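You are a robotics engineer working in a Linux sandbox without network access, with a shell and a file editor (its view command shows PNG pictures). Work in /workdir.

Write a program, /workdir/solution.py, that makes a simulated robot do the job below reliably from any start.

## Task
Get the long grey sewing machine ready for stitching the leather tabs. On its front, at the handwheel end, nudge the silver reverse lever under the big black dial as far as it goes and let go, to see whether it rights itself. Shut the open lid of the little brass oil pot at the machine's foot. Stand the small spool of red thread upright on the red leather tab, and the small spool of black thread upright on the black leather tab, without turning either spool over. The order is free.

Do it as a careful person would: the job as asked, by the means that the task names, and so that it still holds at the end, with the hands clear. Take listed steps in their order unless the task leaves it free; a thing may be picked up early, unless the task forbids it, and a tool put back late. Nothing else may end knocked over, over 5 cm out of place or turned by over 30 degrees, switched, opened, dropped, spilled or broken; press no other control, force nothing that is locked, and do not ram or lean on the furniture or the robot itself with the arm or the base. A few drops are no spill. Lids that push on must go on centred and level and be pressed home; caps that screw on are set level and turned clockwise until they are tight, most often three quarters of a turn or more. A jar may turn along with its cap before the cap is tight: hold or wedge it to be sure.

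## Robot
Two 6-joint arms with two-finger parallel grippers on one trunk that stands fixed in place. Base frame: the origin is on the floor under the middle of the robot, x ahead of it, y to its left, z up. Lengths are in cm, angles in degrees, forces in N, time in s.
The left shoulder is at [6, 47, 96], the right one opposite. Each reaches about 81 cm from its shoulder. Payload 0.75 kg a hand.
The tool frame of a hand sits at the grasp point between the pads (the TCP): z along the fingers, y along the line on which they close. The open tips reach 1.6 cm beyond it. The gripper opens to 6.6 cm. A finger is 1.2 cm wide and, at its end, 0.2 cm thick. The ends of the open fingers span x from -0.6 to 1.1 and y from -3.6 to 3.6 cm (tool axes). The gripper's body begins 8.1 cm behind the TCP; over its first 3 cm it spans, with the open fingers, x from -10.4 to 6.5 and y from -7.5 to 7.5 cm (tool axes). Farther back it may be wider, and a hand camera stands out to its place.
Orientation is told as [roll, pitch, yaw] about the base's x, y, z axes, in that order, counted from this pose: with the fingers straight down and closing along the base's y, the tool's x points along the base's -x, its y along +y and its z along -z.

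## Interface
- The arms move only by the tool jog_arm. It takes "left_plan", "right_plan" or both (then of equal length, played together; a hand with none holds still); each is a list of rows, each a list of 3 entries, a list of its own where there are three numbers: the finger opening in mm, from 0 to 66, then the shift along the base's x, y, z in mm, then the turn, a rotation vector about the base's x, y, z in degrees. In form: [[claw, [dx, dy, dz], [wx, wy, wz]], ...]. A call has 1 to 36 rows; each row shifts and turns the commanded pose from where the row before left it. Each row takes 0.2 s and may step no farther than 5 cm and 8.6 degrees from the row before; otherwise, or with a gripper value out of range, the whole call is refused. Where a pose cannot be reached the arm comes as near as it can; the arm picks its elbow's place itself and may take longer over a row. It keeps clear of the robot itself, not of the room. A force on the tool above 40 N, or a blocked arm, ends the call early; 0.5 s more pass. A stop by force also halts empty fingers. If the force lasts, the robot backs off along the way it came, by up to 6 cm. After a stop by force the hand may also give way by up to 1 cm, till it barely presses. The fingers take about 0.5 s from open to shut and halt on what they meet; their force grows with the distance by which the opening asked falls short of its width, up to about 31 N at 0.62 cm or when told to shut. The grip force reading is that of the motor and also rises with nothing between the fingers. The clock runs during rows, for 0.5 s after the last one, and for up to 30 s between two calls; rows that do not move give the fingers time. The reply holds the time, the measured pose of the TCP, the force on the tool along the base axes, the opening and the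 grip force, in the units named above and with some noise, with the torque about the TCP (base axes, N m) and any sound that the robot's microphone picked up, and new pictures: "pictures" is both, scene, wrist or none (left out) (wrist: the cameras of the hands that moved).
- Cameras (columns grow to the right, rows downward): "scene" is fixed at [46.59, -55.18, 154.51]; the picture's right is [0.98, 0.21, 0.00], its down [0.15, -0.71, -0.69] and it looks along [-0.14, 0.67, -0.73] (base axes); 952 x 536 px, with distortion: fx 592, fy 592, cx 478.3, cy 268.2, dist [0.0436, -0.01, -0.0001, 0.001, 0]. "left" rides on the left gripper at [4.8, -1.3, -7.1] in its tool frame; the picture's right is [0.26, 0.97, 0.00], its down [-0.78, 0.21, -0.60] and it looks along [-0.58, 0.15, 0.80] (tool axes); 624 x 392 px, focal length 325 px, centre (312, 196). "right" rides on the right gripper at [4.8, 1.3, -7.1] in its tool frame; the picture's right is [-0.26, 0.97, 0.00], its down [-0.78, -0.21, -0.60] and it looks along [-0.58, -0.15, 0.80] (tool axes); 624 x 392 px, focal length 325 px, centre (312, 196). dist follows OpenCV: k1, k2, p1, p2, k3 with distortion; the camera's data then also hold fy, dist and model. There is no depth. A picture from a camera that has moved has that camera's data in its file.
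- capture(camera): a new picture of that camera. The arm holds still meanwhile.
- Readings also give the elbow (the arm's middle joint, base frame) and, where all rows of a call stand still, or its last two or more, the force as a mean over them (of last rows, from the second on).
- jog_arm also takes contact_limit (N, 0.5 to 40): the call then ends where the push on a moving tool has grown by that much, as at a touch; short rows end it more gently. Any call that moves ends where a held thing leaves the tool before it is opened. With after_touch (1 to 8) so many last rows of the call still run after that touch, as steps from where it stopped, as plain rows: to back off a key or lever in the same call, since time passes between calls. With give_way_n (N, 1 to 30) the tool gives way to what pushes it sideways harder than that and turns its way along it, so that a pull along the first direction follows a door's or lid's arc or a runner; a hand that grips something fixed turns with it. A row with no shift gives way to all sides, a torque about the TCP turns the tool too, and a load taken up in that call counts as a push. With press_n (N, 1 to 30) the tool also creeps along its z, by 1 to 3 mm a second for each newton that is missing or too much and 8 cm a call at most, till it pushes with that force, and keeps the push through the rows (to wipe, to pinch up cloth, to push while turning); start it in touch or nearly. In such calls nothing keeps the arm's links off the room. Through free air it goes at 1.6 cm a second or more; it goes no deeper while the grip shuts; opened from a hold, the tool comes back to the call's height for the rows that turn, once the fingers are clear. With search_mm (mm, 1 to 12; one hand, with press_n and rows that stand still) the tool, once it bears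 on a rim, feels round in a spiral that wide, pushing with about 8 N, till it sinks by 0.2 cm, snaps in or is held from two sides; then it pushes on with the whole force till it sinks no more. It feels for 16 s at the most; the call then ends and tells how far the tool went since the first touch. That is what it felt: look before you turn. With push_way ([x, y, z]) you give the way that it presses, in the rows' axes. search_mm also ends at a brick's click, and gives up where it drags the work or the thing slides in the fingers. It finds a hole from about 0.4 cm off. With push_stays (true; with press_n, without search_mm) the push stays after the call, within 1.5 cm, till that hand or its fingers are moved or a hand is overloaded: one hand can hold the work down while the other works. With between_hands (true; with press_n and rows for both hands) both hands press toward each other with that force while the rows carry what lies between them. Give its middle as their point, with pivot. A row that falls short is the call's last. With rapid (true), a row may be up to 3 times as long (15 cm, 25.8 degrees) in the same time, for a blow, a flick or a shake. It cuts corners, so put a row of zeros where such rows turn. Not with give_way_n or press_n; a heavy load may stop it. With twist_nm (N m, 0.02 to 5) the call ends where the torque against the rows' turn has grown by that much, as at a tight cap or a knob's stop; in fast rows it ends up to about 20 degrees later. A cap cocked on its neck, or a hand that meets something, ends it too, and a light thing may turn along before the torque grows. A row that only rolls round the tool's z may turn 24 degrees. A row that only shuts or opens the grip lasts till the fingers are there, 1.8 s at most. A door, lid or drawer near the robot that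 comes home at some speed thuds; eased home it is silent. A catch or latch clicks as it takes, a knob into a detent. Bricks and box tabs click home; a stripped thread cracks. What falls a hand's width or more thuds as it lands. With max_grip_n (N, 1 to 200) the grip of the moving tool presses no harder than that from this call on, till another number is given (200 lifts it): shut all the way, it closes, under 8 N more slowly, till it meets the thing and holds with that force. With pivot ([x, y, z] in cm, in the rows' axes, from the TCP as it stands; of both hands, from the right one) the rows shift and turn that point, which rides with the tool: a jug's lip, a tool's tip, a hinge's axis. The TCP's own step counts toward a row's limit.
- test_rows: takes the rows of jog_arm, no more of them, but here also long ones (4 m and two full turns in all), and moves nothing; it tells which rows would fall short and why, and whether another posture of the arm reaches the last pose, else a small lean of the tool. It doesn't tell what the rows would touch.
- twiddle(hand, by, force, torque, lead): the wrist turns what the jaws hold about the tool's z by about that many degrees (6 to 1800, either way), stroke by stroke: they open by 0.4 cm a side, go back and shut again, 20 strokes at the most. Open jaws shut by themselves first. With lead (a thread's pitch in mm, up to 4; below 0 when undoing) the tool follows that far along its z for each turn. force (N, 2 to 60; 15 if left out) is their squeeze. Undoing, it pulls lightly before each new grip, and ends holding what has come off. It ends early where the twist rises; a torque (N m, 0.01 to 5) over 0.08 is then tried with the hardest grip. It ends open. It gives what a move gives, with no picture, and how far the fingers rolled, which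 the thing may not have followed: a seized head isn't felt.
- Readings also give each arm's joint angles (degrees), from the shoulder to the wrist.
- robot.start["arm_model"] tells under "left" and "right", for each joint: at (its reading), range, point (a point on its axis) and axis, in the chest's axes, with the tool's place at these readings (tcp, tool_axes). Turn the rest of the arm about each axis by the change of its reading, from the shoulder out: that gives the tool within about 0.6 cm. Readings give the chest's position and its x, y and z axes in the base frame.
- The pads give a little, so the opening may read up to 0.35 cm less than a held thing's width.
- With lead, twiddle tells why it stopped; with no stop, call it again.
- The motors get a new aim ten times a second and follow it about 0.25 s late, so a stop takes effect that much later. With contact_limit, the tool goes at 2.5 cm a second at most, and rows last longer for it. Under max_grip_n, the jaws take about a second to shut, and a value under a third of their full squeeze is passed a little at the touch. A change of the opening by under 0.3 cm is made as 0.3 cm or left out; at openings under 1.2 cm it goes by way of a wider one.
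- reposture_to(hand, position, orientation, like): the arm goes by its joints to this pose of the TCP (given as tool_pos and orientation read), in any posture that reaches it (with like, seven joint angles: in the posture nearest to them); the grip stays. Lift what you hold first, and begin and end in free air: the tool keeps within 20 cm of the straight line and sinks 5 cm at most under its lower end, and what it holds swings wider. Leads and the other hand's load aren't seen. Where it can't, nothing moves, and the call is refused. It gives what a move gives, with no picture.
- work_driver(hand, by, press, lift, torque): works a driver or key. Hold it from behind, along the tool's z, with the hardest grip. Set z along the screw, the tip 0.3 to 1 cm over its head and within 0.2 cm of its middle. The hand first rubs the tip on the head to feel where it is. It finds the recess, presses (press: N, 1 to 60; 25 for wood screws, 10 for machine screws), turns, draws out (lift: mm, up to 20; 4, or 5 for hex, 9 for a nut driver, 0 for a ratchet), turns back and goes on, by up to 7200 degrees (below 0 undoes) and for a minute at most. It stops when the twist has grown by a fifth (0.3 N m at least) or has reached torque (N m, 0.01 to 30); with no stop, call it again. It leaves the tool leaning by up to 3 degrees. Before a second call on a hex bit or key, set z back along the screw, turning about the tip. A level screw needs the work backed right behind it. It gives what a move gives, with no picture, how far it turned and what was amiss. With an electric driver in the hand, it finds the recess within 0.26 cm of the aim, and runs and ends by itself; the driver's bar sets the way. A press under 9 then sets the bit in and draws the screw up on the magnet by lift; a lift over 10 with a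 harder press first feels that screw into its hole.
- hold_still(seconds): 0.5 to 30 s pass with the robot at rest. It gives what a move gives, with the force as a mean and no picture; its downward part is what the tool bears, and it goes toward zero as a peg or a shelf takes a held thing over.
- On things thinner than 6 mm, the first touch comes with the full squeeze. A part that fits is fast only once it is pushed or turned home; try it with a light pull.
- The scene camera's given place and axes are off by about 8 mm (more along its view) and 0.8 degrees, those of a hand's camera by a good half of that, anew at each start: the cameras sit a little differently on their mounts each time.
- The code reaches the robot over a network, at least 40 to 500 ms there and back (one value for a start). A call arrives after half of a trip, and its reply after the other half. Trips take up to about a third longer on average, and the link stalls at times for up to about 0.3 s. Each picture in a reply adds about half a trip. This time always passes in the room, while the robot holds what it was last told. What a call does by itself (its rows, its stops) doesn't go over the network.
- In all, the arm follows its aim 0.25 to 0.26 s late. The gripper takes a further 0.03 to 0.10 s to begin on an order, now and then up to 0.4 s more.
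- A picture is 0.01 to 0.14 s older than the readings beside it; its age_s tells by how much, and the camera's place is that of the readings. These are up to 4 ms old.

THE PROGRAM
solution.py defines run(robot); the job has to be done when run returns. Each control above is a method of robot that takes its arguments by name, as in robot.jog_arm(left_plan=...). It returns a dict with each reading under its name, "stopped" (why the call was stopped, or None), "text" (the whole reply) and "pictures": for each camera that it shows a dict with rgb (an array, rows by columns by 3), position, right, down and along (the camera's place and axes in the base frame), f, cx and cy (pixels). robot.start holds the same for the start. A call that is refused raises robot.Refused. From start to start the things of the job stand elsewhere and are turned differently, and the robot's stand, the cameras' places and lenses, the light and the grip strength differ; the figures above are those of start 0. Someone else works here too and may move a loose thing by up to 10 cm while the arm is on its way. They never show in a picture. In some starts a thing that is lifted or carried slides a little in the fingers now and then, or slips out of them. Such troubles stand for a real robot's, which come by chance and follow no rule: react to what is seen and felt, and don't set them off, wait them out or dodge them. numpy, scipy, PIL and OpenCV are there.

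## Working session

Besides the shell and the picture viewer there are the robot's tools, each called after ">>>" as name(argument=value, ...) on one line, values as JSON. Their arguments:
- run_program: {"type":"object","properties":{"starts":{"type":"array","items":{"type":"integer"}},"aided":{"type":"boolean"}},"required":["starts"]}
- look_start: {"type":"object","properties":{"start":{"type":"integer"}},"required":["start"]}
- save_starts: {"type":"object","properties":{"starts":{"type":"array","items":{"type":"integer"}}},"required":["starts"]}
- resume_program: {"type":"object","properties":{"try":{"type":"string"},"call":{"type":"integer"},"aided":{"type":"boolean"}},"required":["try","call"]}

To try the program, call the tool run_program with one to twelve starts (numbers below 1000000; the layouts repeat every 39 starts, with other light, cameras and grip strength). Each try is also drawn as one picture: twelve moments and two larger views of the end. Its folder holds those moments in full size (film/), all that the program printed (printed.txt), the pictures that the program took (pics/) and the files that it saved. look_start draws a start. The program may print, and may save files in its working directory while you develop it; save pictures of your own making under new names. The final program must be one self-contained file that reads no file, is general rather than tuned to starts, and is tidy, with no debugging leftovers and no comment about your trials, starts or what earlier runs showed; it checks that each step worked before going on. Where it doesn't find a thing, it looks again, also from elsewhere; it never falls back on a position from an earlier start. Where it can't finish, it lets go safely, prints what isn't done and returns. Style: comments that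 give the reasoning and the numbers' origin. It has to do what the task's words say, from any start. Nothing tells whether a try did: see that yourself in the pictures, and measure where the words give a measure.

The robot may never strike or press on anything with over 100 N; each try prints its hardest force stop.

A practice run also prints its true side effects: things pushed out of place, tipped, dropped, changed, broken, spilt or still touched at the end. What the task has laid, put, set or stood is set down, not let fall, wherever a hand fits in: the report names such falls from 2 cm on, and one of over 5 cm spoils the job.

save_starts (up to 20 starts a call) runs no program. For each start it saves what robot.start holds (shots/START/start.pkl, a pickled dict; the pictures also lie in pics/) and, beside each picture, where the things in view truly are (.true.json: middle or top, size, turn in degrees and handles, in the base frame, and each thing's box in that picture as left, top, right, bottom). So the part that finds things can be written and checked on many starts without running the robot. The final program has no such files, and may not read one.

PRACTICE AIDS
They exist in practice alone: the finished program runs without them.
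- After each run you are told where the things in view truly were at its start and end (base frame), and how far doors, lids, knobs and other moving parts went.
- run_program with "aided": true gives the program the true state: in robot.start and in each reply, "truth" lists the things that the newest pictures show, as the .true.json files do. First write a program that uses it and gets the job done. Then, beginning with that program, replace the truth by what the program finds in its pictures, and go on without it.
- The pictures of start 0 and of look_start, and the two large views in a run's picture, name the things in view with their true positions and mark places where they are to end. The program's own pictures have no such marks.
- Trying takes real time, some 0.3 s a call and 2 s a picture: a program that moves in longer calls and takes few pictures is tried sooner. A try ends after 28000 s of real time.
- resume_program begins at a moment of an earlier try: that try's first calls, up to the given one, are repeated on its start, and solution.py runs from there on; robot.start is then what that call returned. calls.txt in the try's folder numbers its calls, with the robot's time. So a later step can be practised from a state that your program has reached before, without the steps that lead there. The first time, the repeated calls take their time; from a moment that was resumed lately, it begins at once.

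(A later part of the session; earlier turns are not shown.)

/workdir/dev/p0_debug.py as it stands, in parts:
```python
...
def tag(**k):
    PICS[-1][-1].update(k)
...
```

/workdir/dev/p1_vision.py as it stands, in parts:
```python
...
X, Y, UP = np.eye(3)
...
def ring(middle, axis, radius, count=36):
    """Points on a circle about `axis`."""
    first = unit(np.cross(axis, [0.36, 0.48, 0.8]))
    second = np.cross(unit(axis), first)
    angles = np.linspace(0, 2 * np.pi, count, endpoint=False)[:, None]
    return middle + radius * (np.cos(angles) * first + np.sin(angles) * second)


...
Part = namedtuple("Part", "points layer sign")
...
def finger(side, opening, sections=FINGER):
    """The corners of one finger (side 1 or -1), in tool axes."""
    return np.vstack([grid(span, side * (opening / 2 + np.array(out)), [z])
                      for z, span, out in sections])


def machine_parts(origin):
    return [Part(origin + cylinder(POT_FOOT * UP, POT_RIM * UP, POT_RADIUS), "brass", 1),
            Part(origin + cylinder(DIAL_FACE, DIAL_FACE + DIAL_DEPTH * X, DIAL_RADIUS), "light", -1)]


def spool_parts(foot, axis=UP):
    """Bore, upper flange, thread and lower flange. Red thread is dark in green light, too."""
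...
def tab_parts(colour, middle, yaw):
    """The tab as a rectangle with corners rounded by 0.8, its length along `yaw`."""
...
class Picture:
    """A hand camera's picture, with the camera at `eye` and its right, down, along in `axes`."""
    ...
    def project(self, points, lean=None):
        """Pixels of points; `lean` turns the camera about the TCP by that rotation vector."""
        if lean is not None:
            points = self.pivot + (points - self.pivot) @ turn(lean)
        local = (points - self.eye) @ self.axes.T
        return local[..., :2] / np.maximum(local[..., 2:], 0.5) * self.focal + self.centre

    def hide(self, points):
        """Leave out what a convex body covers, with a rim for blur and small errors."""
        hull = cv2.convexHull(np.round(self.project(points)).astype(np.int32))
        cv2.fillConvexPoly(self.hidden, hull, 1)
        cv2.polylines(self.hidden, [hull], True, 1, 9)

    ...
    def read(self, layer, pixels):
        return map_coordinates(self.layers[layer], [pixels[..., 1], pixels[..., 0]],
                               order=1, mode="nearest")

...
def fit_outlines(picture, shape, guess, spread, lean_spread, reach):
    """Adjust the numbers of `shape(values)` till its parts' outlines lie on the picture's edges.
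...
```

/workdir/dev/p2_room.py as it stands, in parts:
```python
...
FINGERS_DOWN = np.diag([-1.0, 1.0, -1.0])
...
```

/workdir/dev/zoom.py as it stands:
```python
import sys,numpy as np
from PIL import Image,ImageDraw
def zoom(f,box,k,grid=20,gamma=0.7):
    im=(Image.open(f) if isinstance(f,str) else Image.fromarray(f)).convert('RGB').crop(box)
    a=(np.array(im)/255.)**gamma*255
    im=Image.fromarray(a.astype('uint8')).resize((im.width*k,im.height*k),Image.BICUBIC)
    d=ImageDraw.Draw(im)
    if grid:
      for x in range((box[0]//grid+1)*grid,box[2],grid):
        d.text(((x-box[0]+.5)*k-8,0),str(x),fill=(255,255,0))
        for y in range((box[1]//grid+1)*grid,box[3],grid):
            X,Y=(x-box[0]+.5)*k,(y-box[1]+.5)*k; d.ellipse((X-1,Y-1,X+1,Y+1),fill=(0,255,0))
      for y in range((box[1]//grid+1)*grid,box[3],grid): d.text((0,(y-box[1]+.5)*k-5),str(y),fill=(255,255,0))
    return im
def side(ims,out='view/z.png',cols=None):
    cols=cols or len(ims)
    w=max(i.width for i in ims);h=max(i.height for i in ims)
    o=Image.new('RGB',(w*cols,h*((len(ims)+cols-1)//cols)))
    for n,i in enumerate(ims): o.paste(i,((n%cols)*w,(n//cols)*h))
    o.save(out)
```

>>> run_program(starts=[0,3], aided=true)

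```text
start 0: the program ran to its end; ended at 215 s after 131 calls; force stops 0; side effects: none; picture: runs/006_start0/film.png
truly, at the start (base frame, cm): reverse lever middle [52.8, 17.5, 87.1], turned to -0.0 degrees (shut 0.0, open 22.0); oil reservoir lid middle [53.3, 10.1, 91.2], turned to 110.0 degrees (shut 0.0, open 110.0); thread spool middle [39.4, -7.7, 84.1], turned 25.0 degrees; leather tab middle [45.4, -18.5, 82.1], turned -90.0 degrees; thread spool middle [52.3, -3.6, 84.1], turned 166.0 degrees; leather tab middle [32.0, 7.0, 82.3], turned -180.0 degrees; thread take-up lever middle [56.4, 77.1, 100.9], turned to 0.0 degrees (shut 0.0, open 45.0); thread tension knob middle [55.6, 73.6, 96.7], turned to 120.0 degrees (shut 0.0, open 240.0); loose elastic cord middle [44.6, 64.2, 82.2]; loose elastic cord middle [44.4, 59.6, 82.1]; handwheel middle [61.2, -1.2, 98.4], turned to 0.0 degrees (shut 0.0, open 360.0); presser foot middle [63.1, 81.6, 85.8], slid to 0.79 (shut 0.0, open 1.1); bobbin slide plate middle [60.4, 85.1, 82.1], slid to 0.0 (shut 0.0, open 5.0); stitch length dial middle [54.8, 17.5, 92.5], turned to 60.0 degrees (shut 0.0, open 120.0)
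truly, at the end (base frame, cm): reverse lever middle [52.8, 17.5, 87.1], turned to -0.0 degrees (shut 0.0, open 22.0); oil reservoir lid middle [53.3, 6.5, 88.6], turned to -0.0 degrees (shut 0.0, open 110.0); thread spool middle [45.7, -18.4, 84.4], turned 11.0 degrees; leather tab middle [45.4, -18.5, 82.1], turned -90.0 degrees; thread spool middle [52.3, -3.6, 84.1], turned 166.0 degrees; leather tab middle [32.0, 7.0, 82.3], turned -180.0 degrees; wound bobbin middle [62.2, 32.9, 105.0], turned 90.0 degrees; loose elastic cord middle [44.4, 59.6, 82.1]; bobbin winder latch middle [63.7, 35.0, 105.0], turned to 0.0 degrees (shut 0.0, open 46.0); loose elastic cord middle [44.6, 64.2, 82.2]; thread tension knob middle [55.6, 73.6, 96.7], turned to 120.0 degrees (shut 0.0, open 240.0); thin cord middle [53.2, 29.4, 82.7]; thin cord middle [53.4, 29.1, 82.7]; thin cord middle [53.2, 29.5, 82.4]; thin cord middle [53.3, 29.1, 82.4]; winder tension knob middle [64.6, 23.5, 107.7], turned to 90.0 degrees (shut 0.0, open 180.0)
truly, parts that move: reverse lever turns from 0 (shut) to 22 (open) degrees: -0 at the start, -0 to 22 on the way, -0 at the end; oil reservoir lid turns from 0 (shut) to 110 (open) degrees: 110 at the start, -0 to 110 on the way, -0 at the end; thread take-up lever turns from 0 (shut) to 45 (open) degrees: 0 at the start, 0 to 0 on the way, 0 at the end; thread tension knob turns from 0 (shut) to 240 (open) degrees: 120 at the start, 120 to 120 on the way, 120 at the end; handwheel turns from 0 (shut) to 360 (open) degrees: 0 at the start, 0 to 0 on the way, 0 at the end; presser foot slides from 0 (shut) to 11 (open) mm: 7.9 at the start, 7.9 to 7.9 on the way, 7.9 at the end; bobbin slide plate slides from 0 (shut) to 50 (open) mm: 0 at the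 start, 0 to 0 on the way, 0 at the end; stitch length dial turns from 0 (shut) to 120 (open) degrees: 60 at the start, 60 to 60 on the way, 60 at the end
0.0] room 5.9 2.5
  jog r 121 t 195.4 tcp [31.03, -9.42, 104.5] lag [-0.12, 0.38, 0.74] rot [0, -1, 0] F [-2, -5, -7] w 6.61 j [0, 76, 11]   rev=-0.0 oil=-0.0 sp[45.7,-18.4,84.4]t0 sp[52.3,-3.6,84.1]t0
  jog r 122 t 196.4 tcp [30.98, -9.38, 104.64] lag [-0.07, 0.34, 0.6] rot [0, -1, 0] F [-1, -3, -7] w 6.61 j [0, 76, 11]   rev=-0.0 oil=-0.0 sp[45.7,-18.4,84.4]t0 sp[52.3,-3.6,84.1]t0
search {'black': [52.5, -2.5, 82.7], 'red': [45.6, -17.8, 82.5]} {'red': [45.4, -18.2, 82.7, 0.5], 'black': [31.6, 7.8, 83.5, 90.8]}
PLAN black right [2.5, 2.8, 23.8, 50.0] [3.0, 14.3, 64.9, 50.0]
route [0.0, 0.0, 0.0] room 6.74 2.5
  jog r 123 t 200.2 tcp [43.63, -6.6, 91.96] lag [0.16, 0.29, -0.75] rot [-1, 0, 0] F [0, 2, 6] w 6.61 j [-63, 24, 88]   rev=-0.0 oil=-0.0 sp[45.7,-18.4,84.4]t0 sp[52.3,-3.6,84.1]t0
  jog r 124 t 201.1 tcp [43.66, -6.6, 91.93] lag [0.13, 0.29, -0.72] rot [-1, 0, 0] F [1, 2, 5] w 6.61 j [-64, 24, 88]   rev=-0.0 oil=-0.0 sp[45.7,-18.4,84.4]t0 sp[52.3,-3.6,84.1]t0
spool black [52.51, -2.47, 82.71] [52.2, -3.51, 82.14]
  jog r 125 t 202.9 tcp [47.36, -6.03, 88.04] lag [0.48, 0.6, -0.15] rot [0, -1, 0] F [-9, -10, 4] w 6.61 j [-66, 20, 89]   rev=-0.0 oil=-0.0 sp[45.7,-18.4,84.4]t0 sp[52.3,-3.6,84.1]t0
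  jog r 126 t 203.8 tcp [47.43, -5.95, 87.94] lag [0.41, 0.52, -0.05] rot [0, -1, 0] F [-9, -10, 4] w 6.61 j [-66, 20, 89]   rev=-0.0 oil=-0.0 sp[45.7,-18.4,84.4]t0 sp[52.3,-3.6,84.1]t0
spool black [52.2, -3.51, 82.14] [52.13, -3.56, 82.18]
  jog r 127 t 206.3 tcp [51.92, -3.58, 85.12] lag [0.55, 0.5, 0.04] rot [0, -1, -1] F [-11, -11, 5] w 6.61 j [-58, 20, 78]   rev=-0.0 oil=-0.0 sp[45.7,-18.4,84.4]t0 sp[52.3,-3.6,84.1]t0
  jog r 128 t 207.3 tcp [51.96, -3.55, 85.13] lag [0.51, 0.47, 0.03] rot [0, -1, 0] F [-11, -11, 5] w 6.61 j [-58, 20, 78]   rev=-0.0 oil=-0.0 sp[45.7,-18.4,84.4]t0 sp[52.3,-3.6,84.1]t0
spool black [52.13, -3.56, 82.18] None
the black spool is not where it was
  jog r 129 t 208.6 tcp [52.0, -3.55, 85.13] lag [0.47, 0.47, 0.03] rot [0, -1, 0] F [-10, -10, 4] w 6.61 j [-58, 20, 78]   rev=-0.0 oil=-0.0 sp[45.7,-18.4,84.4]t0 sp[52.3,-3.6,84.1]t0
  jog r 130 t 211.5 tcp [43.26, -7.85, 90.92] lag [0.02, 0.46, 1.21] rot [1, -1, 0] F [10, 12, -5] w 6.61 j [-64, 23, 88]   rev=-0.0 oil=-0.0 sp[45.7,-18.4,84.4]t0 sp[52.3,-3.6,84.1]t0
route [0.0, 0.0, 0.0] room 5.17 2.5
  jog r 131 t 214.6 tcp [30.11, -47.1, 112.24] lag [-0.1, 0.1, -0.24] rot [-1, 0, 0] F [-4, 2, -8] w 6.61 j [2, 103, 3]   rev=-0.0 oil=-0.0 sp[45.7,-18.4,84.4]t0 sp[52.3,-3.6,84.1]t0

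start 3: the program ran to its end; ended at 177 s after 117 calls; force stops 0; side effects: none; picture: runs/006_start3/film.png
truly, at the start (base frame, cm): reverse lever middle [52.8, 17.5, 87.1], turned to -0.0 degrees (shut 0.0, open 22.0); oil reservoir lid middle [53.3, 10.1, 91.2], turned to 110.0 degrees (shut 0.0, open 110.0); thread spool middle [40.7, -12.4, 84.1], turned -29.0 degrees; leather tab middle [49.1, -18.1, 82.1], turned 165.0 degrees; thread spool middle [43.8, -7.3, 84.1], turned 1.0 degrees; leather tab middle [32.0, 7.0, 82.3], turned -180.0 degrees; stitch length dial middle [54.8, 17.5, 92.5], turned to 60.0 degrees (shut 0.0, open 120.0); winder tension knob middle [64.6, 23.4, 107.7], turned to 90.0 degrees (shut 0.0, open 180.0); wound bobbin middle [62.2, 32.9, 105.0], turned 90.0 degrees; handwheel middle [61.2, -1.2, 98.4], turned to 0.0 degrees (shut 0.0, open 360.0); bobbin winder latch middle [63.7, 35.0, 105.0], turned to 0.0 degrees (shut 0.0, open 46.0); thin cord middle [54.1, 24.8, 83.0]; thin cord middle [54.2, 23.7, 82.8]; thin cord middle [53.9, 25.4, 82.9]; thin cord middle [53.8, 25.1, 82.7]; thin cord middle [54.1, 24.2, 82.7]
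truly, at the end (base frame, cm): reverse lever middle [52.8, 17.5, 87.1], turned to -0.0 degrees (shut 0.0, open 22.0); oil reservoir lid middle [53.3, 6.5, 88.6], turned to -0.0 degrees (shut 0.0, open 110.0); leather tab middle [49.1, -18.1, 82.1], turned 165.0 degrees; thread spool middle [32.1, 7.2, 84.6], turned 19.0 degrees; leather tab middle [32.0, 7.0, 82.3], turned 179.0 degrees; wound bobbin middle [62.2, 32.9, 105.0], turned 90.0 degrees; loose elastic cord middle [44.4, 59.5, 82.1]; bobbin winder latch middle [63.7, 35.0, 105.0], turned to 0.0 degrees (shut 0.0, open 46.0); loose elastic cord middle [44.6, 64.2, 82.2]; thread tension knob middle [55.6, 73.6, 96.7], turned to 120.0 degrees (shut 0.0, open 240.0); thin cord middle [53.2, 29.4, 82.7]; thin cord middle [53.4, 29.1, 82.7]; thin cord middle [53.3, 29.4, 82.4]; thin cord middle [53.3, 29.1, 82.4]; winder tension knob middle [64.6, 23.4, 107.7], turned to 90.0 degrees (shut 0.0, open 180.0); thin cord middle [53.3, 28.7, 82.2]
truly, parts that move: reverse lever turns from 0 (shut) to 22 (open) degrees: -0 at the start, -0 to 22 on the way, -0 at the end; oil reservoir lid turns from 0 (shut) to 110 (open) degrees: 110 at the start, -0 to 110 on the way, -0 at the end; stitch length dial turns from 0 (shut) to 120 (open) degrees: 60 at the start, 60 to 60 on the way, 60 at the end; winder tension knob turns from 0 (shut) to 180 (open) degrees: 90 at the start, 90 to 90 on the way, 90 at the end; handwheel turns from 0 (shut) to 360 (open) degrees: 0 at the start, 0 to 0 on the way, 0 at the end; bobbin winder latch turns from 0 (shut) to 46 (open) degrees: 0 at the start, 0 to 0 on the way, 0 at the end; machine power switch turns from -12 (shut) to 12 (open) degrees: -12 at the start, -12 to -12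 on the way, -12 at the end; thread tension knob turns from 0 (shut) to 240 (open) degrees: 120 at the start, 120 to 120 on the way, 120 at the end
 -1, 0] F [2, 5, 7] w 2.22 j [1, 56, 1]   rev=-0.0 oil=-0.0 sp[49.4,-17.9,84.4]t0 sp[32.0,7.2,85.9]t1
  jog r 106 t 159.2 tcp [32.02, 7.65, 86.59] lag [0.01, 0.33, -0.66] rot [0, -1, 0] F [3, 4, 6] w 2.22 j [1, 56, 1]   rev=-0.0 oil=-0.0 sp[49.4,-17.9,84.4]t0 sp[32.0,7.2,85.5]t1
  jog r 107 t 160.4 tcp [32.04, 7.64, 86.25] lag [-0.01, 0.34, -0.67] rot [0, -1, 0] F [4, 5, 6] w 2.22 j [1, 56, 1]   rev=-0.0 oil=-0.0 sp[49.4,-17.9,84.4]t0 sp[32.0,7.2,85.2]t1
  jog r 108 t 161.6 tcp [32.04, 7.64, 85.96] lag [-0.01, 0.34, -0.73] rot [0, -1, 0] F [3, 4, 7] w 2.22 j [1, 55, 1]   rev=-0.0 oil=-0.0 sp[49.4,-17.9,84.4]t0 sp[32.0,7.2,84.9]t1
  jog r 109 t 162.8 tcp [32.05, 7.7, 85.58] lag [-0.02, 0.28, -0.7] rot [-1, -1, 0] F [6, 14, 9] w 2.22 j [1, 54, 1]   rev=-0.0 oil=-0.0 sp[49.4,-17.9,84.4]t0 sp[32.1,7.3,84.5]t1
  jog r 110 t 164.0 tcp [32.08, 7.77, 85.59] lag [-0.05, 0.21, -1.06] rot [-1, -1, 0] F [2, 6, 9] w 2.22 j [1, 54, 1]   rev=-0.0 oil=-0.0 sp[49.4,-17.9,84.4]t0 sp[32.1,7.4,84.5]t1
  jog r 111 t 165.2 tcp [32.1, 7.93, 85.55] lag [-0.07, 0.05, -1.37] rot [-1, -1, 0] F [4, 9, 11] w 2.22 j [1, 53, 1]   rev=-0.0 oil=-0.0 sp[49.4,-17.9,84.4]t0 sp[32.1,7.5,84.5]t1
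down [0.25, 0.54, -0.42] True
  jog r 112 t 166.2 tcp [32.07, 7.93, 85.51] lag [-0.04, 0.05, -1.33] rot [-1, -1, 0] F [3, 9, 12] w 2.22 j [1, 53, 1]   rev=-0.0 oil=-0.0 sp[49.4,-17.9,84.4]t0 sp[32.1,7.5,84.5]t2
  jog r 113 t 167.3 tcp [32.01, 7.77, 85.5] lag [0.02, 0.21, -0.29] rot [-1, -1, 0] F [-2, -7, 3] w 2.18 j [1, 54, 1]   rev=-0.0 oil=-0.0 sp[49.4,-17.9,84.4]t0 sp[32.0,7.3,84.5]t2
  jog r 114 t 169.2 tcp [31.98, 7.78, 85.54] lag [0.05, 0.2, -0.33] rot [-1, -1, 0] F [-5, -8, -2] w 6.59 j [1, 54, 1]   rev=-0.0 oil=-0.0 sp[49.4,-17.9,84.4]t0 sp[32.1,7.2,84.6]t2
  jog r 115 t 172.3 tcp [29.27, 2.03, 94.55] lag [-0.01, 0.06, 1.5] rot [1, -2, 0] F [10, 21, 0] w 6.59 j [1, 61, 1]   rev=-0.0 oil=-0.0 sp[49.4,-17.9,84.4]t0 sp[32.1,7.2,84.6]t2
  jog r 116 t 173.3 tcp [29.2, 1.89, 94.52] lag [0.06, 0.2, 1.53] rot [1, -2, 0] F [10, 21, 0] w 6.59 j [1, 61, 1]   rev=-0.0 oil=-0.0 sp[49.4,-17.9,84.4]t0 sp[32.1,7.2,84.6]t2
spool black [32.02, 7.76, 82.42] [31.98, 7.82, 82.38]
after Tab(middle=array([31.81475094,  7.14667824, 83.00278573]), yaw=np.float64(89.30913046970919)) [0.16, 0.67, -0.63]
route [0.0, 0.0, 0.0] room 8.29 2.5
  jog r 117 t 177.1 tcp [29.91, -47.02, 112.53] lag [0.1, 0.02, -0.55] rot [-1, -1, 0] F [-5, 0, -10] w 6.59 j [0, 104, 1]   rev=-0.0 oil=-0.0 sp[49.4,-17.9,84.4]t0 sp[32.1,7.2,84.6]t2
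```

```bash
cd /workdir; cat > dev/lg.py <<'E'
import sys,pickle,glob
sys.path.insert(0,'dev')
exec(open('dev/p1_vision.py').read()+open('dev/p2_room.py').read())
from zoom import side,Image,ImageDraw
def load(run):
    LOG,PICS=pickle.load(open(f'{run}/log.pkl','rb'));return LOG,PICS
def pose(rep,sd): return np.array(rep[sd+'_tool_pos']),Rotation.from_euler('xyz',rep[sd+'_orientation'],degrees=True).as_matrix()@FINGERS_DOWN
def mk(e):
    sd,rep,sh,lean=e[:4];c=dict(rep['pictures'][sd]);c['rgb']=cv2.imdecode(c['rgb'],1);p,R=pose(rep,sd);A=R@lean
    pic=Picture(c,p+A@(R.T@(c['position']-p)+sh),np.array([c['right'],c['down'],c['along']])@R@A.T,p)
    for s in(1,-1): pic.hide(p+finger(s,rep[sd+'_gripper_width'])@A.T)
    pic.tcp,pic.hand,pic.rgb,pic.rep,pic.call,pic.tag=p,A,c['rgb'],rep,e[4],e[5]
    return pic
def canvas(pic,gamma=.8):
    im=((pic.rgb/255.)**gamma*255).astype('u1');cs,_=cv2.findContours(pic.hidden,cv2.RETR_LIST,cv2.CHAIN_APPROX_NONE);cv2.drawContours(im,cs,-1,(0,120,255),1);return im
def draw(im,pic,parts,lean=None,col=(0,255,0)):
    for pt in parts:
        uv=pic.project(pt.points,lean);cv2.polylines(im,[cv2.convexHull((uv*16).astype('i4'))],True,col,1,cv2.LINE_AA,4)
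def label(im,t):
    im=Image.fromarray(im);ImageDraw.Draw(im).text((3,378),t,fill=(255,255,0));return im
def show(pic,name=''):
    im=canvas(pic);t=pic.tag;k=t.get('kind')
    if t.get('fit'): draw(im,pic,machine_parts(t['fit'][0]),t['fit'][1])
    if k=='search':
        for f in t['spools'].values(): draw(im,pic,spool_parts(f))
        for c,v in t['tabs'].items(): draw(im,pic,tab_parts(c,*v))
    if k=='spool':
        if t['foot'] is None: draw(im,pic,spool_parts(t['before']),col=(255,0,255))
    if t.get('foot') is not None: draw(im,pic,spool_parts(t['foot'],t.get('axis',UP)))
    if t.get('tab'): draw(im,pic,tab_parts(t['colour'],*t['tab']))
    elif k=='tab': draw(im,pic,tab_parts(t['colour'],*t['before']),col=(255,0,255))
    return label(im,f'{name} {pic.call} {k}')
if __name__=='__main__':
    run=glob.glob('runs/'+sys.argv[1])[0];L,P=load(run)
    if len(sys.argv)==2: print([(i,e[4],e[5].get('kind')) for i,e in enumerate(P)])
    else:
        sel=[e for e in P if str(e[4]) in sys.argv[2:] or e[5].get('kind') in sys.argv[2:]]
        side([show(mk(e),run[5:]) for e in sel[:12]],cols=min(3,len(sel)))
E
python3 dev/lg.py 006_start0; grep -v jog runs/006_start0/printed.txt | cut -c1-200 | head -60
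```

```text
[(0, -1, None), (1, 0, None), (2, 3, 'findmachine'), (3, 6, 'sight'), (4, 6, None), (5, 8, 'sight'), (6, 8, None), (7, 10, 'before'), (8, 24, 'down'), (9, 27, 'after'), (10, 29, 'sight'), (11, 29, None), (12, 45, 'sight'), (13, 45, 'lid'), (14, 48, 'sight'), (15, 48, None), (16, 50, 'search'), (17, 52, 'spool'), (18, 54, 'spool'), (19, 56, 'spool'), (20, 58, 'held'), (21, 65, 'tab'), (22, 68, 'over'), (23, 77, 'setdown'), (24, 81, 'spool'), (25, 83, 'spool'), (26, 85, 'spool'), (27, 87, 'spool'), (28, 91, 'search'), (29, 93, 'spool'), (30, 95, 'spool'), (31, 97, 'spool'), (32, 101, 'search'), (33, 103, 'spool'), (34, 105, 'spool'), (35, 107, 'spool'), (36, 111, 'search'), (37, 113, 'spool'), (38, 115, 'spool'), (39, 118, 'spool'), (40, 122, 'search'), (41, 124, 'spool'), (42, 126, 'spool'), (43, 128, 'spool')]
left camera [0.67, -0.49, -0.48] 0.94
right camera [-0.11, -0.53, 0.32] 0.97
M [54.5, 7.45, 82.31] [-2.52, 0.86, 1.02] [0.68, 1.0] [0.85, 1.0]
stance Stance(merit=2.7, room=np.float64(3.1008632927765065), yaw=np.float64(-10.807493818357855), tilt=48)
route [0.0, 0.0, 0.0] room 10.16 2.5
M [53.91, 5.94, 82.84] [0.28, -0.95, 1.35] [0.69, 1.0] [0.75, 0.78]
route [0.0, 0.0, 0.0] room 6.72 2.5
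M [53.68, 6.03, 82.76] [-0.02, -0.19, 0.12] [0.75, 1.0] [0.77, 0.88]
M [53.27, 5.82, 82.55] [-0.39, 0.26, -0.2] [0.31, 1.0] [0.7, 0.86]
tips [-1.23, 11.93, 6.65]
tips [-0.44, 11.52, 3.47] True
stance Stance(merit=np.float64(2.5076107948901907), room=np.float64(2.957610794890191), yaw=np.float64(-7.225405034201422), tilt=48)
route [0.0, 0.0, 0.0] room 2.2 1.9
M [53.42, 5.9, 82.69] [0.43, 1.09, -0.66] [0.81, 0.73] [0.75, 0.94]
tips [-0.46, 6.48, 10.29]
tips [0.2, -1.48, 7.01] True
route [0.0, 0.0, 0.0] room 5.55 2.5
M [53.15, 5.79, 82.62] [0.47, 1.04, -0.75] [0.84, 0.48] [0.7, 0.84]
route [0.0, 0.0, 0.0] room 6.15 2.5
route [0.0, 0.0, 0.0] room 14.63 2.5
M [52.91, 6.96, 83.24] [-2.19, -3.06, 3.49] [1.0, 1.0] [0.84, 0.93]
route [0.0, 0.0, 0.0] room 14.36 2.5
search {'black': [52.5, -2.5, 82.7], 'red': [39.2, -7.1, 82.3]} {'red': [45.6, -17.7, 82.7, 0.8], 'black': [31.6, 7.8, 83.5, 90.8]}
PLAN red right [3.0, 10.2, 50.2, 20.0] [3.0, 10.2, 36.5, 20.0]
route [0.0, 0.0, 0.0] room 8.09 2.5
spool red [39.24, -7.13, 82.27] [39.64, -6.96, 82.11]
spool red [39.64, -6.96, 82.11] [39.47, -7.24, 82.19]
spool red [39.47, -7.24, 82.19] [39.3, -7.38, 82.3]
miss [0.09, 0.1, -0.06]
route [0.0, 0.0, 0.0] room 8.98 2.5
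tab Tab(middle=array([ 45.56826651, -17.69765646,  82.66531028]), yaw=np.float64(0.7687839449601094)) Tab(middle=array([ 45.42749412, -18.2000577 ,  82.7150681 ]), yaw=np.float64(0.4707141025715031))
down [0.4, 0.19, -0.25] True
spool red [45.92, -17.95, 82.37] [46.07, -17.9, 82.35]
after Tab(middle=array([ 45.52152621, -17.94497525,  82.83467127]), yaw=np.float64(0.5745206957066082)) [0.55, 0.05, -0.48]
PLAN black right [2.5, 2.8, 23.8, 50.0] [3.0, 14.3, 64.9, 50.0]
route [0.0, 0.0, 0.0] room 4.69 2.5
spool black [52.51, -2.47, 82.69] [52.25, -3.5, 82.17]
spool black [52.25, -3.5, 82.17] [52.14, -3.56, 82.19]
spool black [52.14, -3.56, 82.19] None
the black spool is not where it was
route [0.0, 0.0, 0.0] room 5.87 2.5
search {'black': [52.5, -2.4, 82.7], 'red': [45.5, -17.8, 82.4]} {'red': [45.4, -18.2, 82.7, 0.5], 'black': [31.6, 7.8, 83.5, 90.8]}
PLAN black right [2.5, 2.8, 23.8, 50.0] [3.0, 14.3, 64.9, 50.0]
route [0.0, 0.0, 0.0] room 6.75 2.5
spool black [52.49, -2.45, 82.71] [52.2, -3.52, 82.14]
spool black [52.2, -3.52, 82.14] [52.11, -3.55, 82.2]
spool black [52.11, -3.55, 82.2] None
the black spool is not where it was
route [0.0, 0.0, 0.0] room 6.07 2.5
search {'black': [52.5, -2.4, 82.7], 'red': [45.5, -17.8, 82.5]} {'red': [45.4, -18.2, 82.7, 0.5], 'black': [31.6, 7.8, 83.5, 90.8]}
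PLAN black right [2.5, 2.8, 23.8, 50.0] [3.0, 14.3, 64.9, 50.0]
route [0.0, 0.0, 0.0] room 6.72 2.5
spool black [52.53, -2.45, 82.67] [52.19, -3.51, 82.13]
spool black [52.19, -3.51, 82.13] [52.15, -3.56, 82.2]
spool black [52.15, -3.56, 82.2] None
the black spool is not where it was
route [0.0, 0.0, 0.0] room 5.92 2.5
search {'black': [52.6, -2.4, 82.7], 'red': [45.6, -17.8, 82.5]} {'red': [45.4, -18.2, 82.7, 0.5], 'black': [31.6, 7.8, 83.5, 90.8]}
PLAN black right [2.4, 2.7, 23.7, 50.0] [3.0, 14.3, 64.9, 50.0]
route [0.0, 0.0, 0.0] room 6.72 2.5
```

```bash
cd /workdir; python3 dev/lg.py 006_start0 48 50 52 54 56 58 65 68 77 81 85 87
```

```text
(no output)
```

View /workdir/view/z.png

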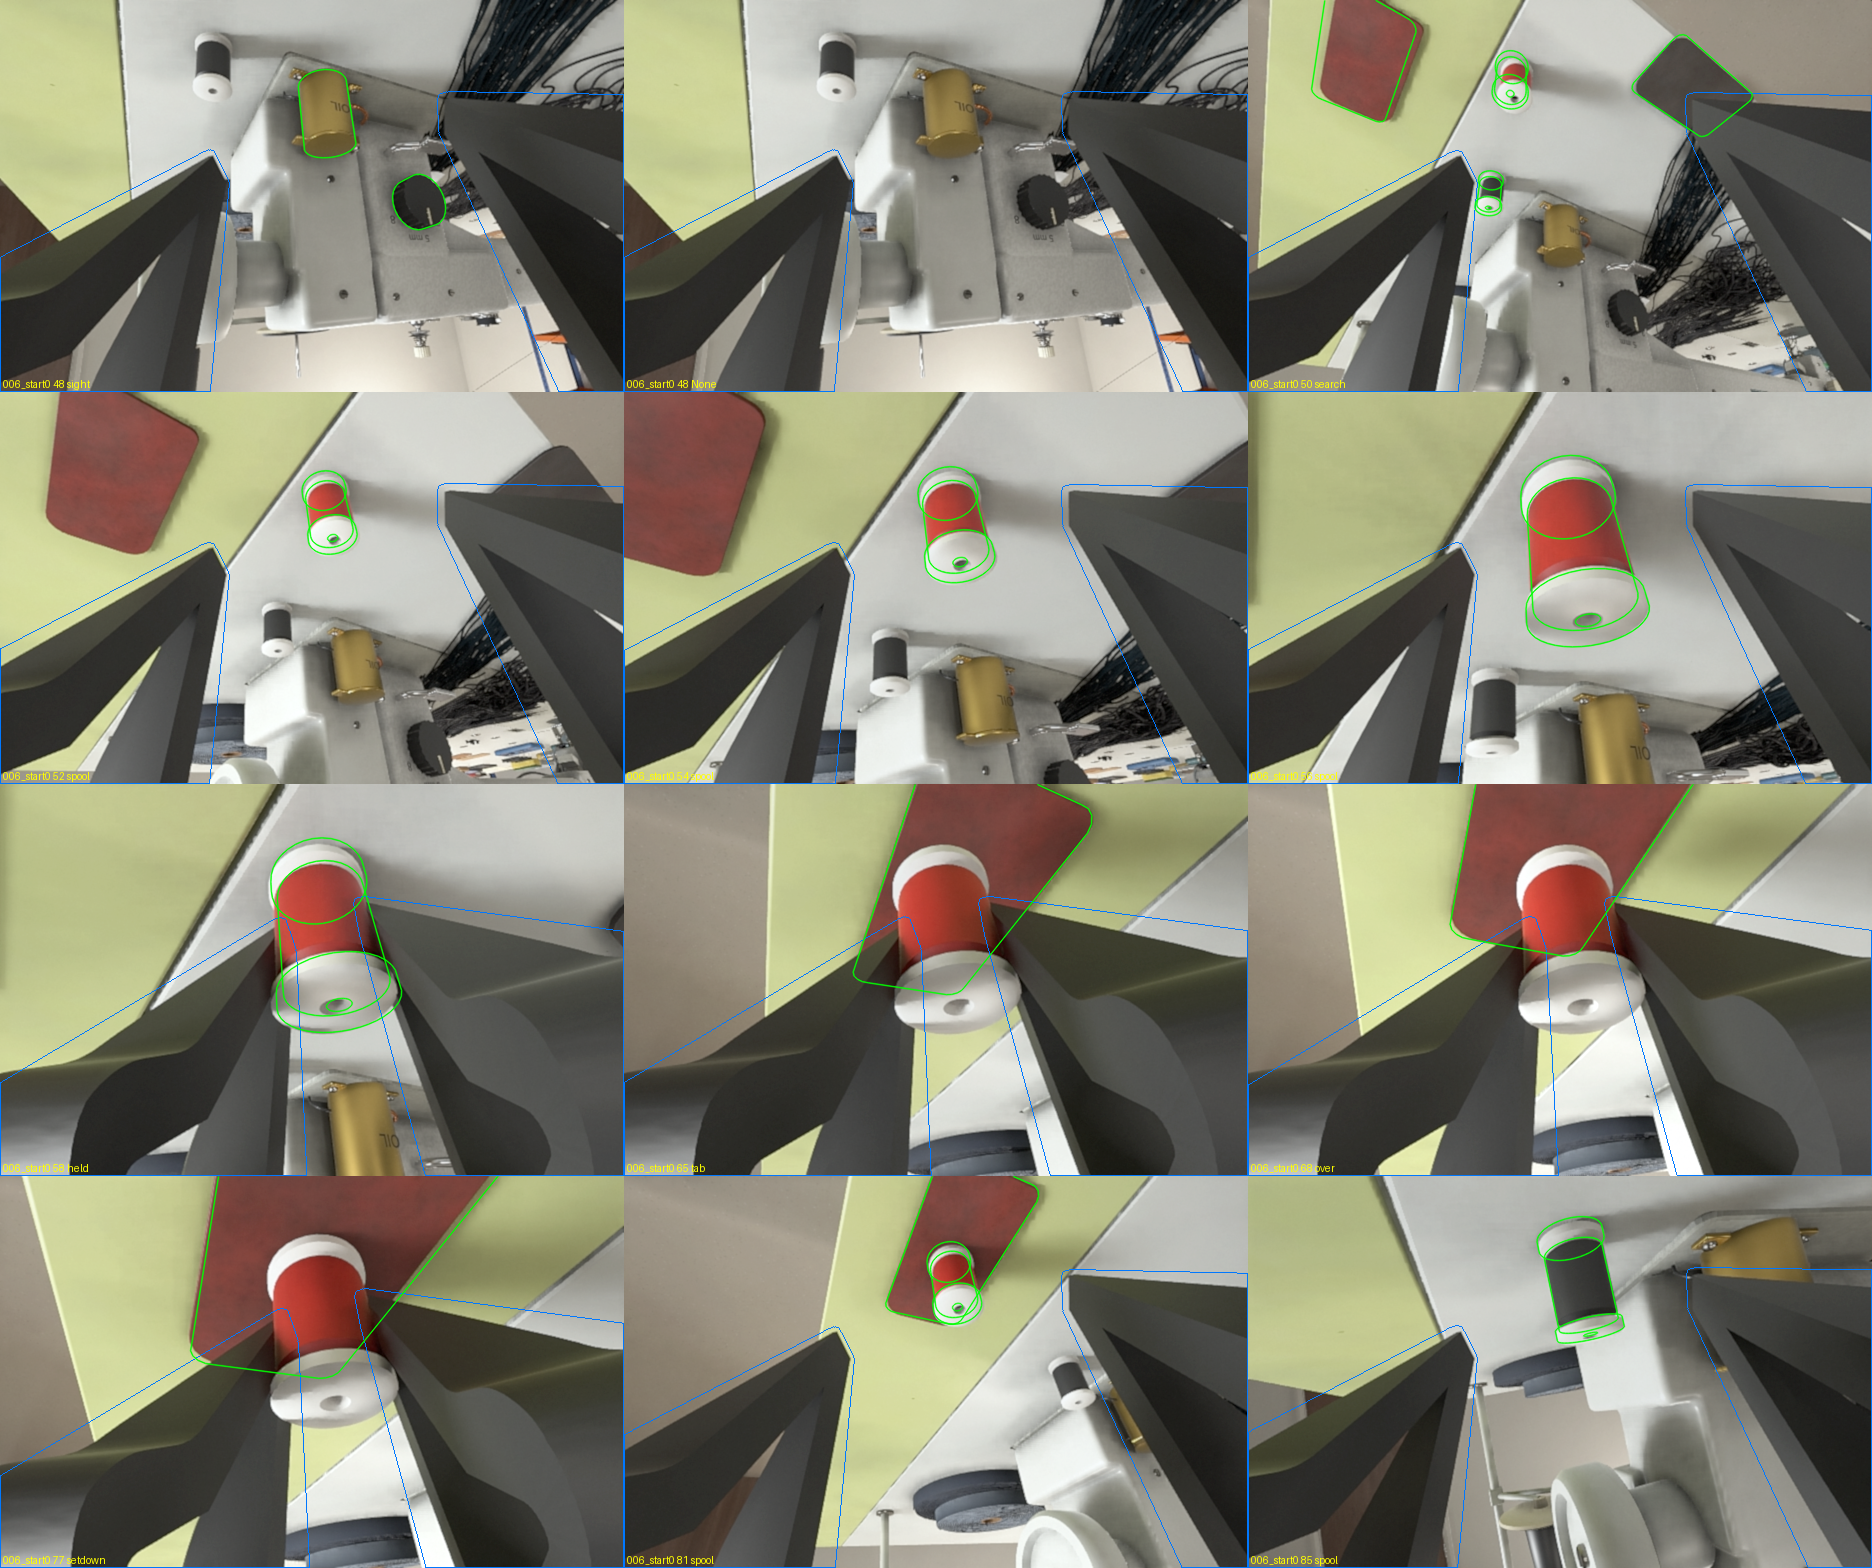

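```bash
cd /workdir; cat > dev/z1.py <<'E'
exec(open('dev/lg.py').read().split("if __name__")[0])
from zoom import zoom
L,P=load('runs/006_start0');ims=[]
for c,box in((56,(220,40,420,270)),(87,(220,40,420,270)),(77,(220,40,420,270))):
    pic=mk([e for e in P if e[4]==c][0]);ims.append(zoom(pic.rgb,box,3,20,1.0))
    if c!=77:
        g=pic.tag['before'];f=fit_outlines(pic,spool_parts,g,[2,2,.8],.7,.6);print(f)
side(ims)
E
python3 dev/z1.py
```

```text
Fit(values=array([39.29583896, -7.38426045, 82.30362262]), lean=array([-1.50724266,  1.04848528, -0.0392647 ]), in_view=array([1., 1., 1., 1.]), matched=array([0.5   , 0.4375, 1.    , 0.55  ]))
Fit(values=array([52.50411042, -3.43805619, 82.10664142]), lean=array([ 0.99394115, -0.73613592, -0.02343901]), in_view=array([1., 1., 1., 1.]), matched=array([0.        , 0.203125  , 0.12      , 0.82926829]))
```

View /workdir/view/z.png

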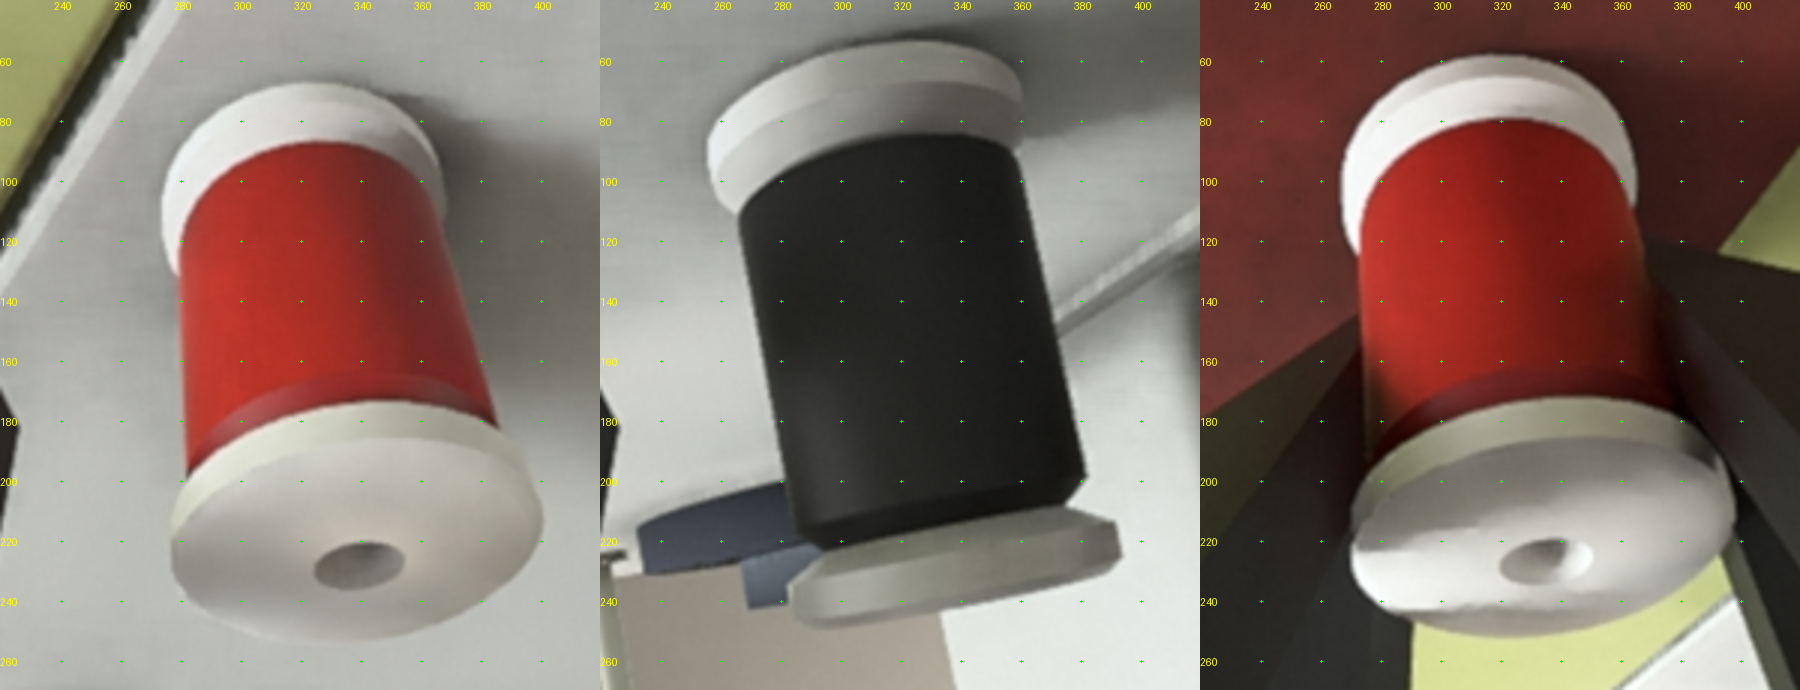

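```bash
cd /workdir; cat > dev/z2.py <<'E'
exec(open('dev/lg.py').read().split("if __name__")[0])
def sp(v):
    foot=v[:3];rim,neck,sh,tr,nr,br=v[3:]
    def R(*hr): return np.vstack([ring(foot+h*UP,UP,r) for h,r in hr])
    H=4.3
    return [Part(R((H,1.4),(H-rim,1.4),(H-neck,nr)),'light',1),Part(R((neck,nr),(sh,tr),(H-sh,tr),(H-neck,nr)),'light',-1),Part(R((0,1.4),(rim,1.4),(neck,nr)),'light',1)]
out=[]
for run in('runs/006_start0','runs/006_start3'):
  L,P=load(run)
  for e in P:
    if e[5].get('kind')=='spool':
        pic=mk(e);g=pic.tag['before'];d=np.linalg.norm(g+2*UP-pic.eye)
        if d>15: continue
        f=fit_outlines(pic,sp,np.r_[g,.28,.48,.73,1.22,1.0,.29],[1,1,.8,.1,.1,.1,.05,.1,.01],.7,.4)
        print(run[-6:],e[4],round(d,1),f.values.round(2),f.lean.round(1),f.matched.round(2));out.append(f.values[3:])
print(np.median(out,0))
E
python3 dev/z2.py
```

```text
start0 54 14.9 [39.55 -7.14 82.17  0.47  0.48  0.74  1.26  1.    0.29] [-0.8  0.1  0. ] [0.64 1.   0.97]
start0 56 9.1 [39.38 -7.3  82.25  0.5   0.48  0.72  1.28  1.    0.29] [-0.8  0.2 -0. ] [0.44 1.   0.92]
start0 85 14.3 [52.25 -3.49 82.26  0.33  0.58  0.71  1.27  1.1   0.29] [-0.1  0.2 -0. ] [0.58 0.98 0.94]
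start0 87 8.7 [52.35 -3.49 82.19  0.37  0.53  0.72  1.3   0.98  0.29] [-0.3  0.1 -0. ] [0.72 0.98 0.75]
start0 95 14.5 [52.27 -3.48 82.26  0.35  0.56  0.72  1.27  1.07  0.29] [-0.1  0.1 -0. ] [0.5  0.98 0.94]
start0 97 8.5 [52.35 -3.5  82.18  0.37  0.54  0.72  1.3   0.99  0.29] [-0.3  0.1  0. ] [0.64 0.96 0.72]
start0 105 14.5 [52.31 -3.48 82.23  0.45  0.51  0.72  1.27  0.99  0.29] [-0.2  0.2 -0. ] [0.64 1.   0.94]
start0 107 8.6 [52.34 -3.49 82.17  0.37  0.54  0.72  1.3   0.98  0.29] [-0.3  0.1 -0. ] [0.69 0.98 0.75]
start0 115 14.5 [52.29 -3.49 82.22  0.45  0.51  0.71  1.27  0.99  0.29] [-0.3  0.2 -0. ] [0.64 1.   0.91]
start0 118 8.4 [52.35 -3.49 82.17  0.37  0.54  0.72  1.3   0.99  0.29] [-0.3  0.1  0. ] [0.59 0.96 0.7 ]
start0 126 14.4 [52.24 -3.51 82.25  0.47  0.51  0.7   1.26  0.99  0.29] [-0.2  0.2 -0. ] [0.64 0.98 0.94]
start0 128 8.6 [52.36 -3.5  82.16  0.37  0.53  0.72  1.3   0.98  0.29] [-0.2  0.1 -0. ] [0.72 0.98 0.75]
start3 59 9.3 [ 40.73 -12.16  82.06   0.44   0.48   0.73   1.28   1.     0.29] [-0.7  0.3  0. ] [0.78 1.   0.95]
start3 89 9.3 [43.85 -7.06 82.05  0.45  0.48  0.73  1.28  1.    0.29] [-0.7  0.2  0. ] [0.58 1.   0.97]
[0.40650658 0.5221523  0.72050658 1.27961231 0.99266017 0.29      ]
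```

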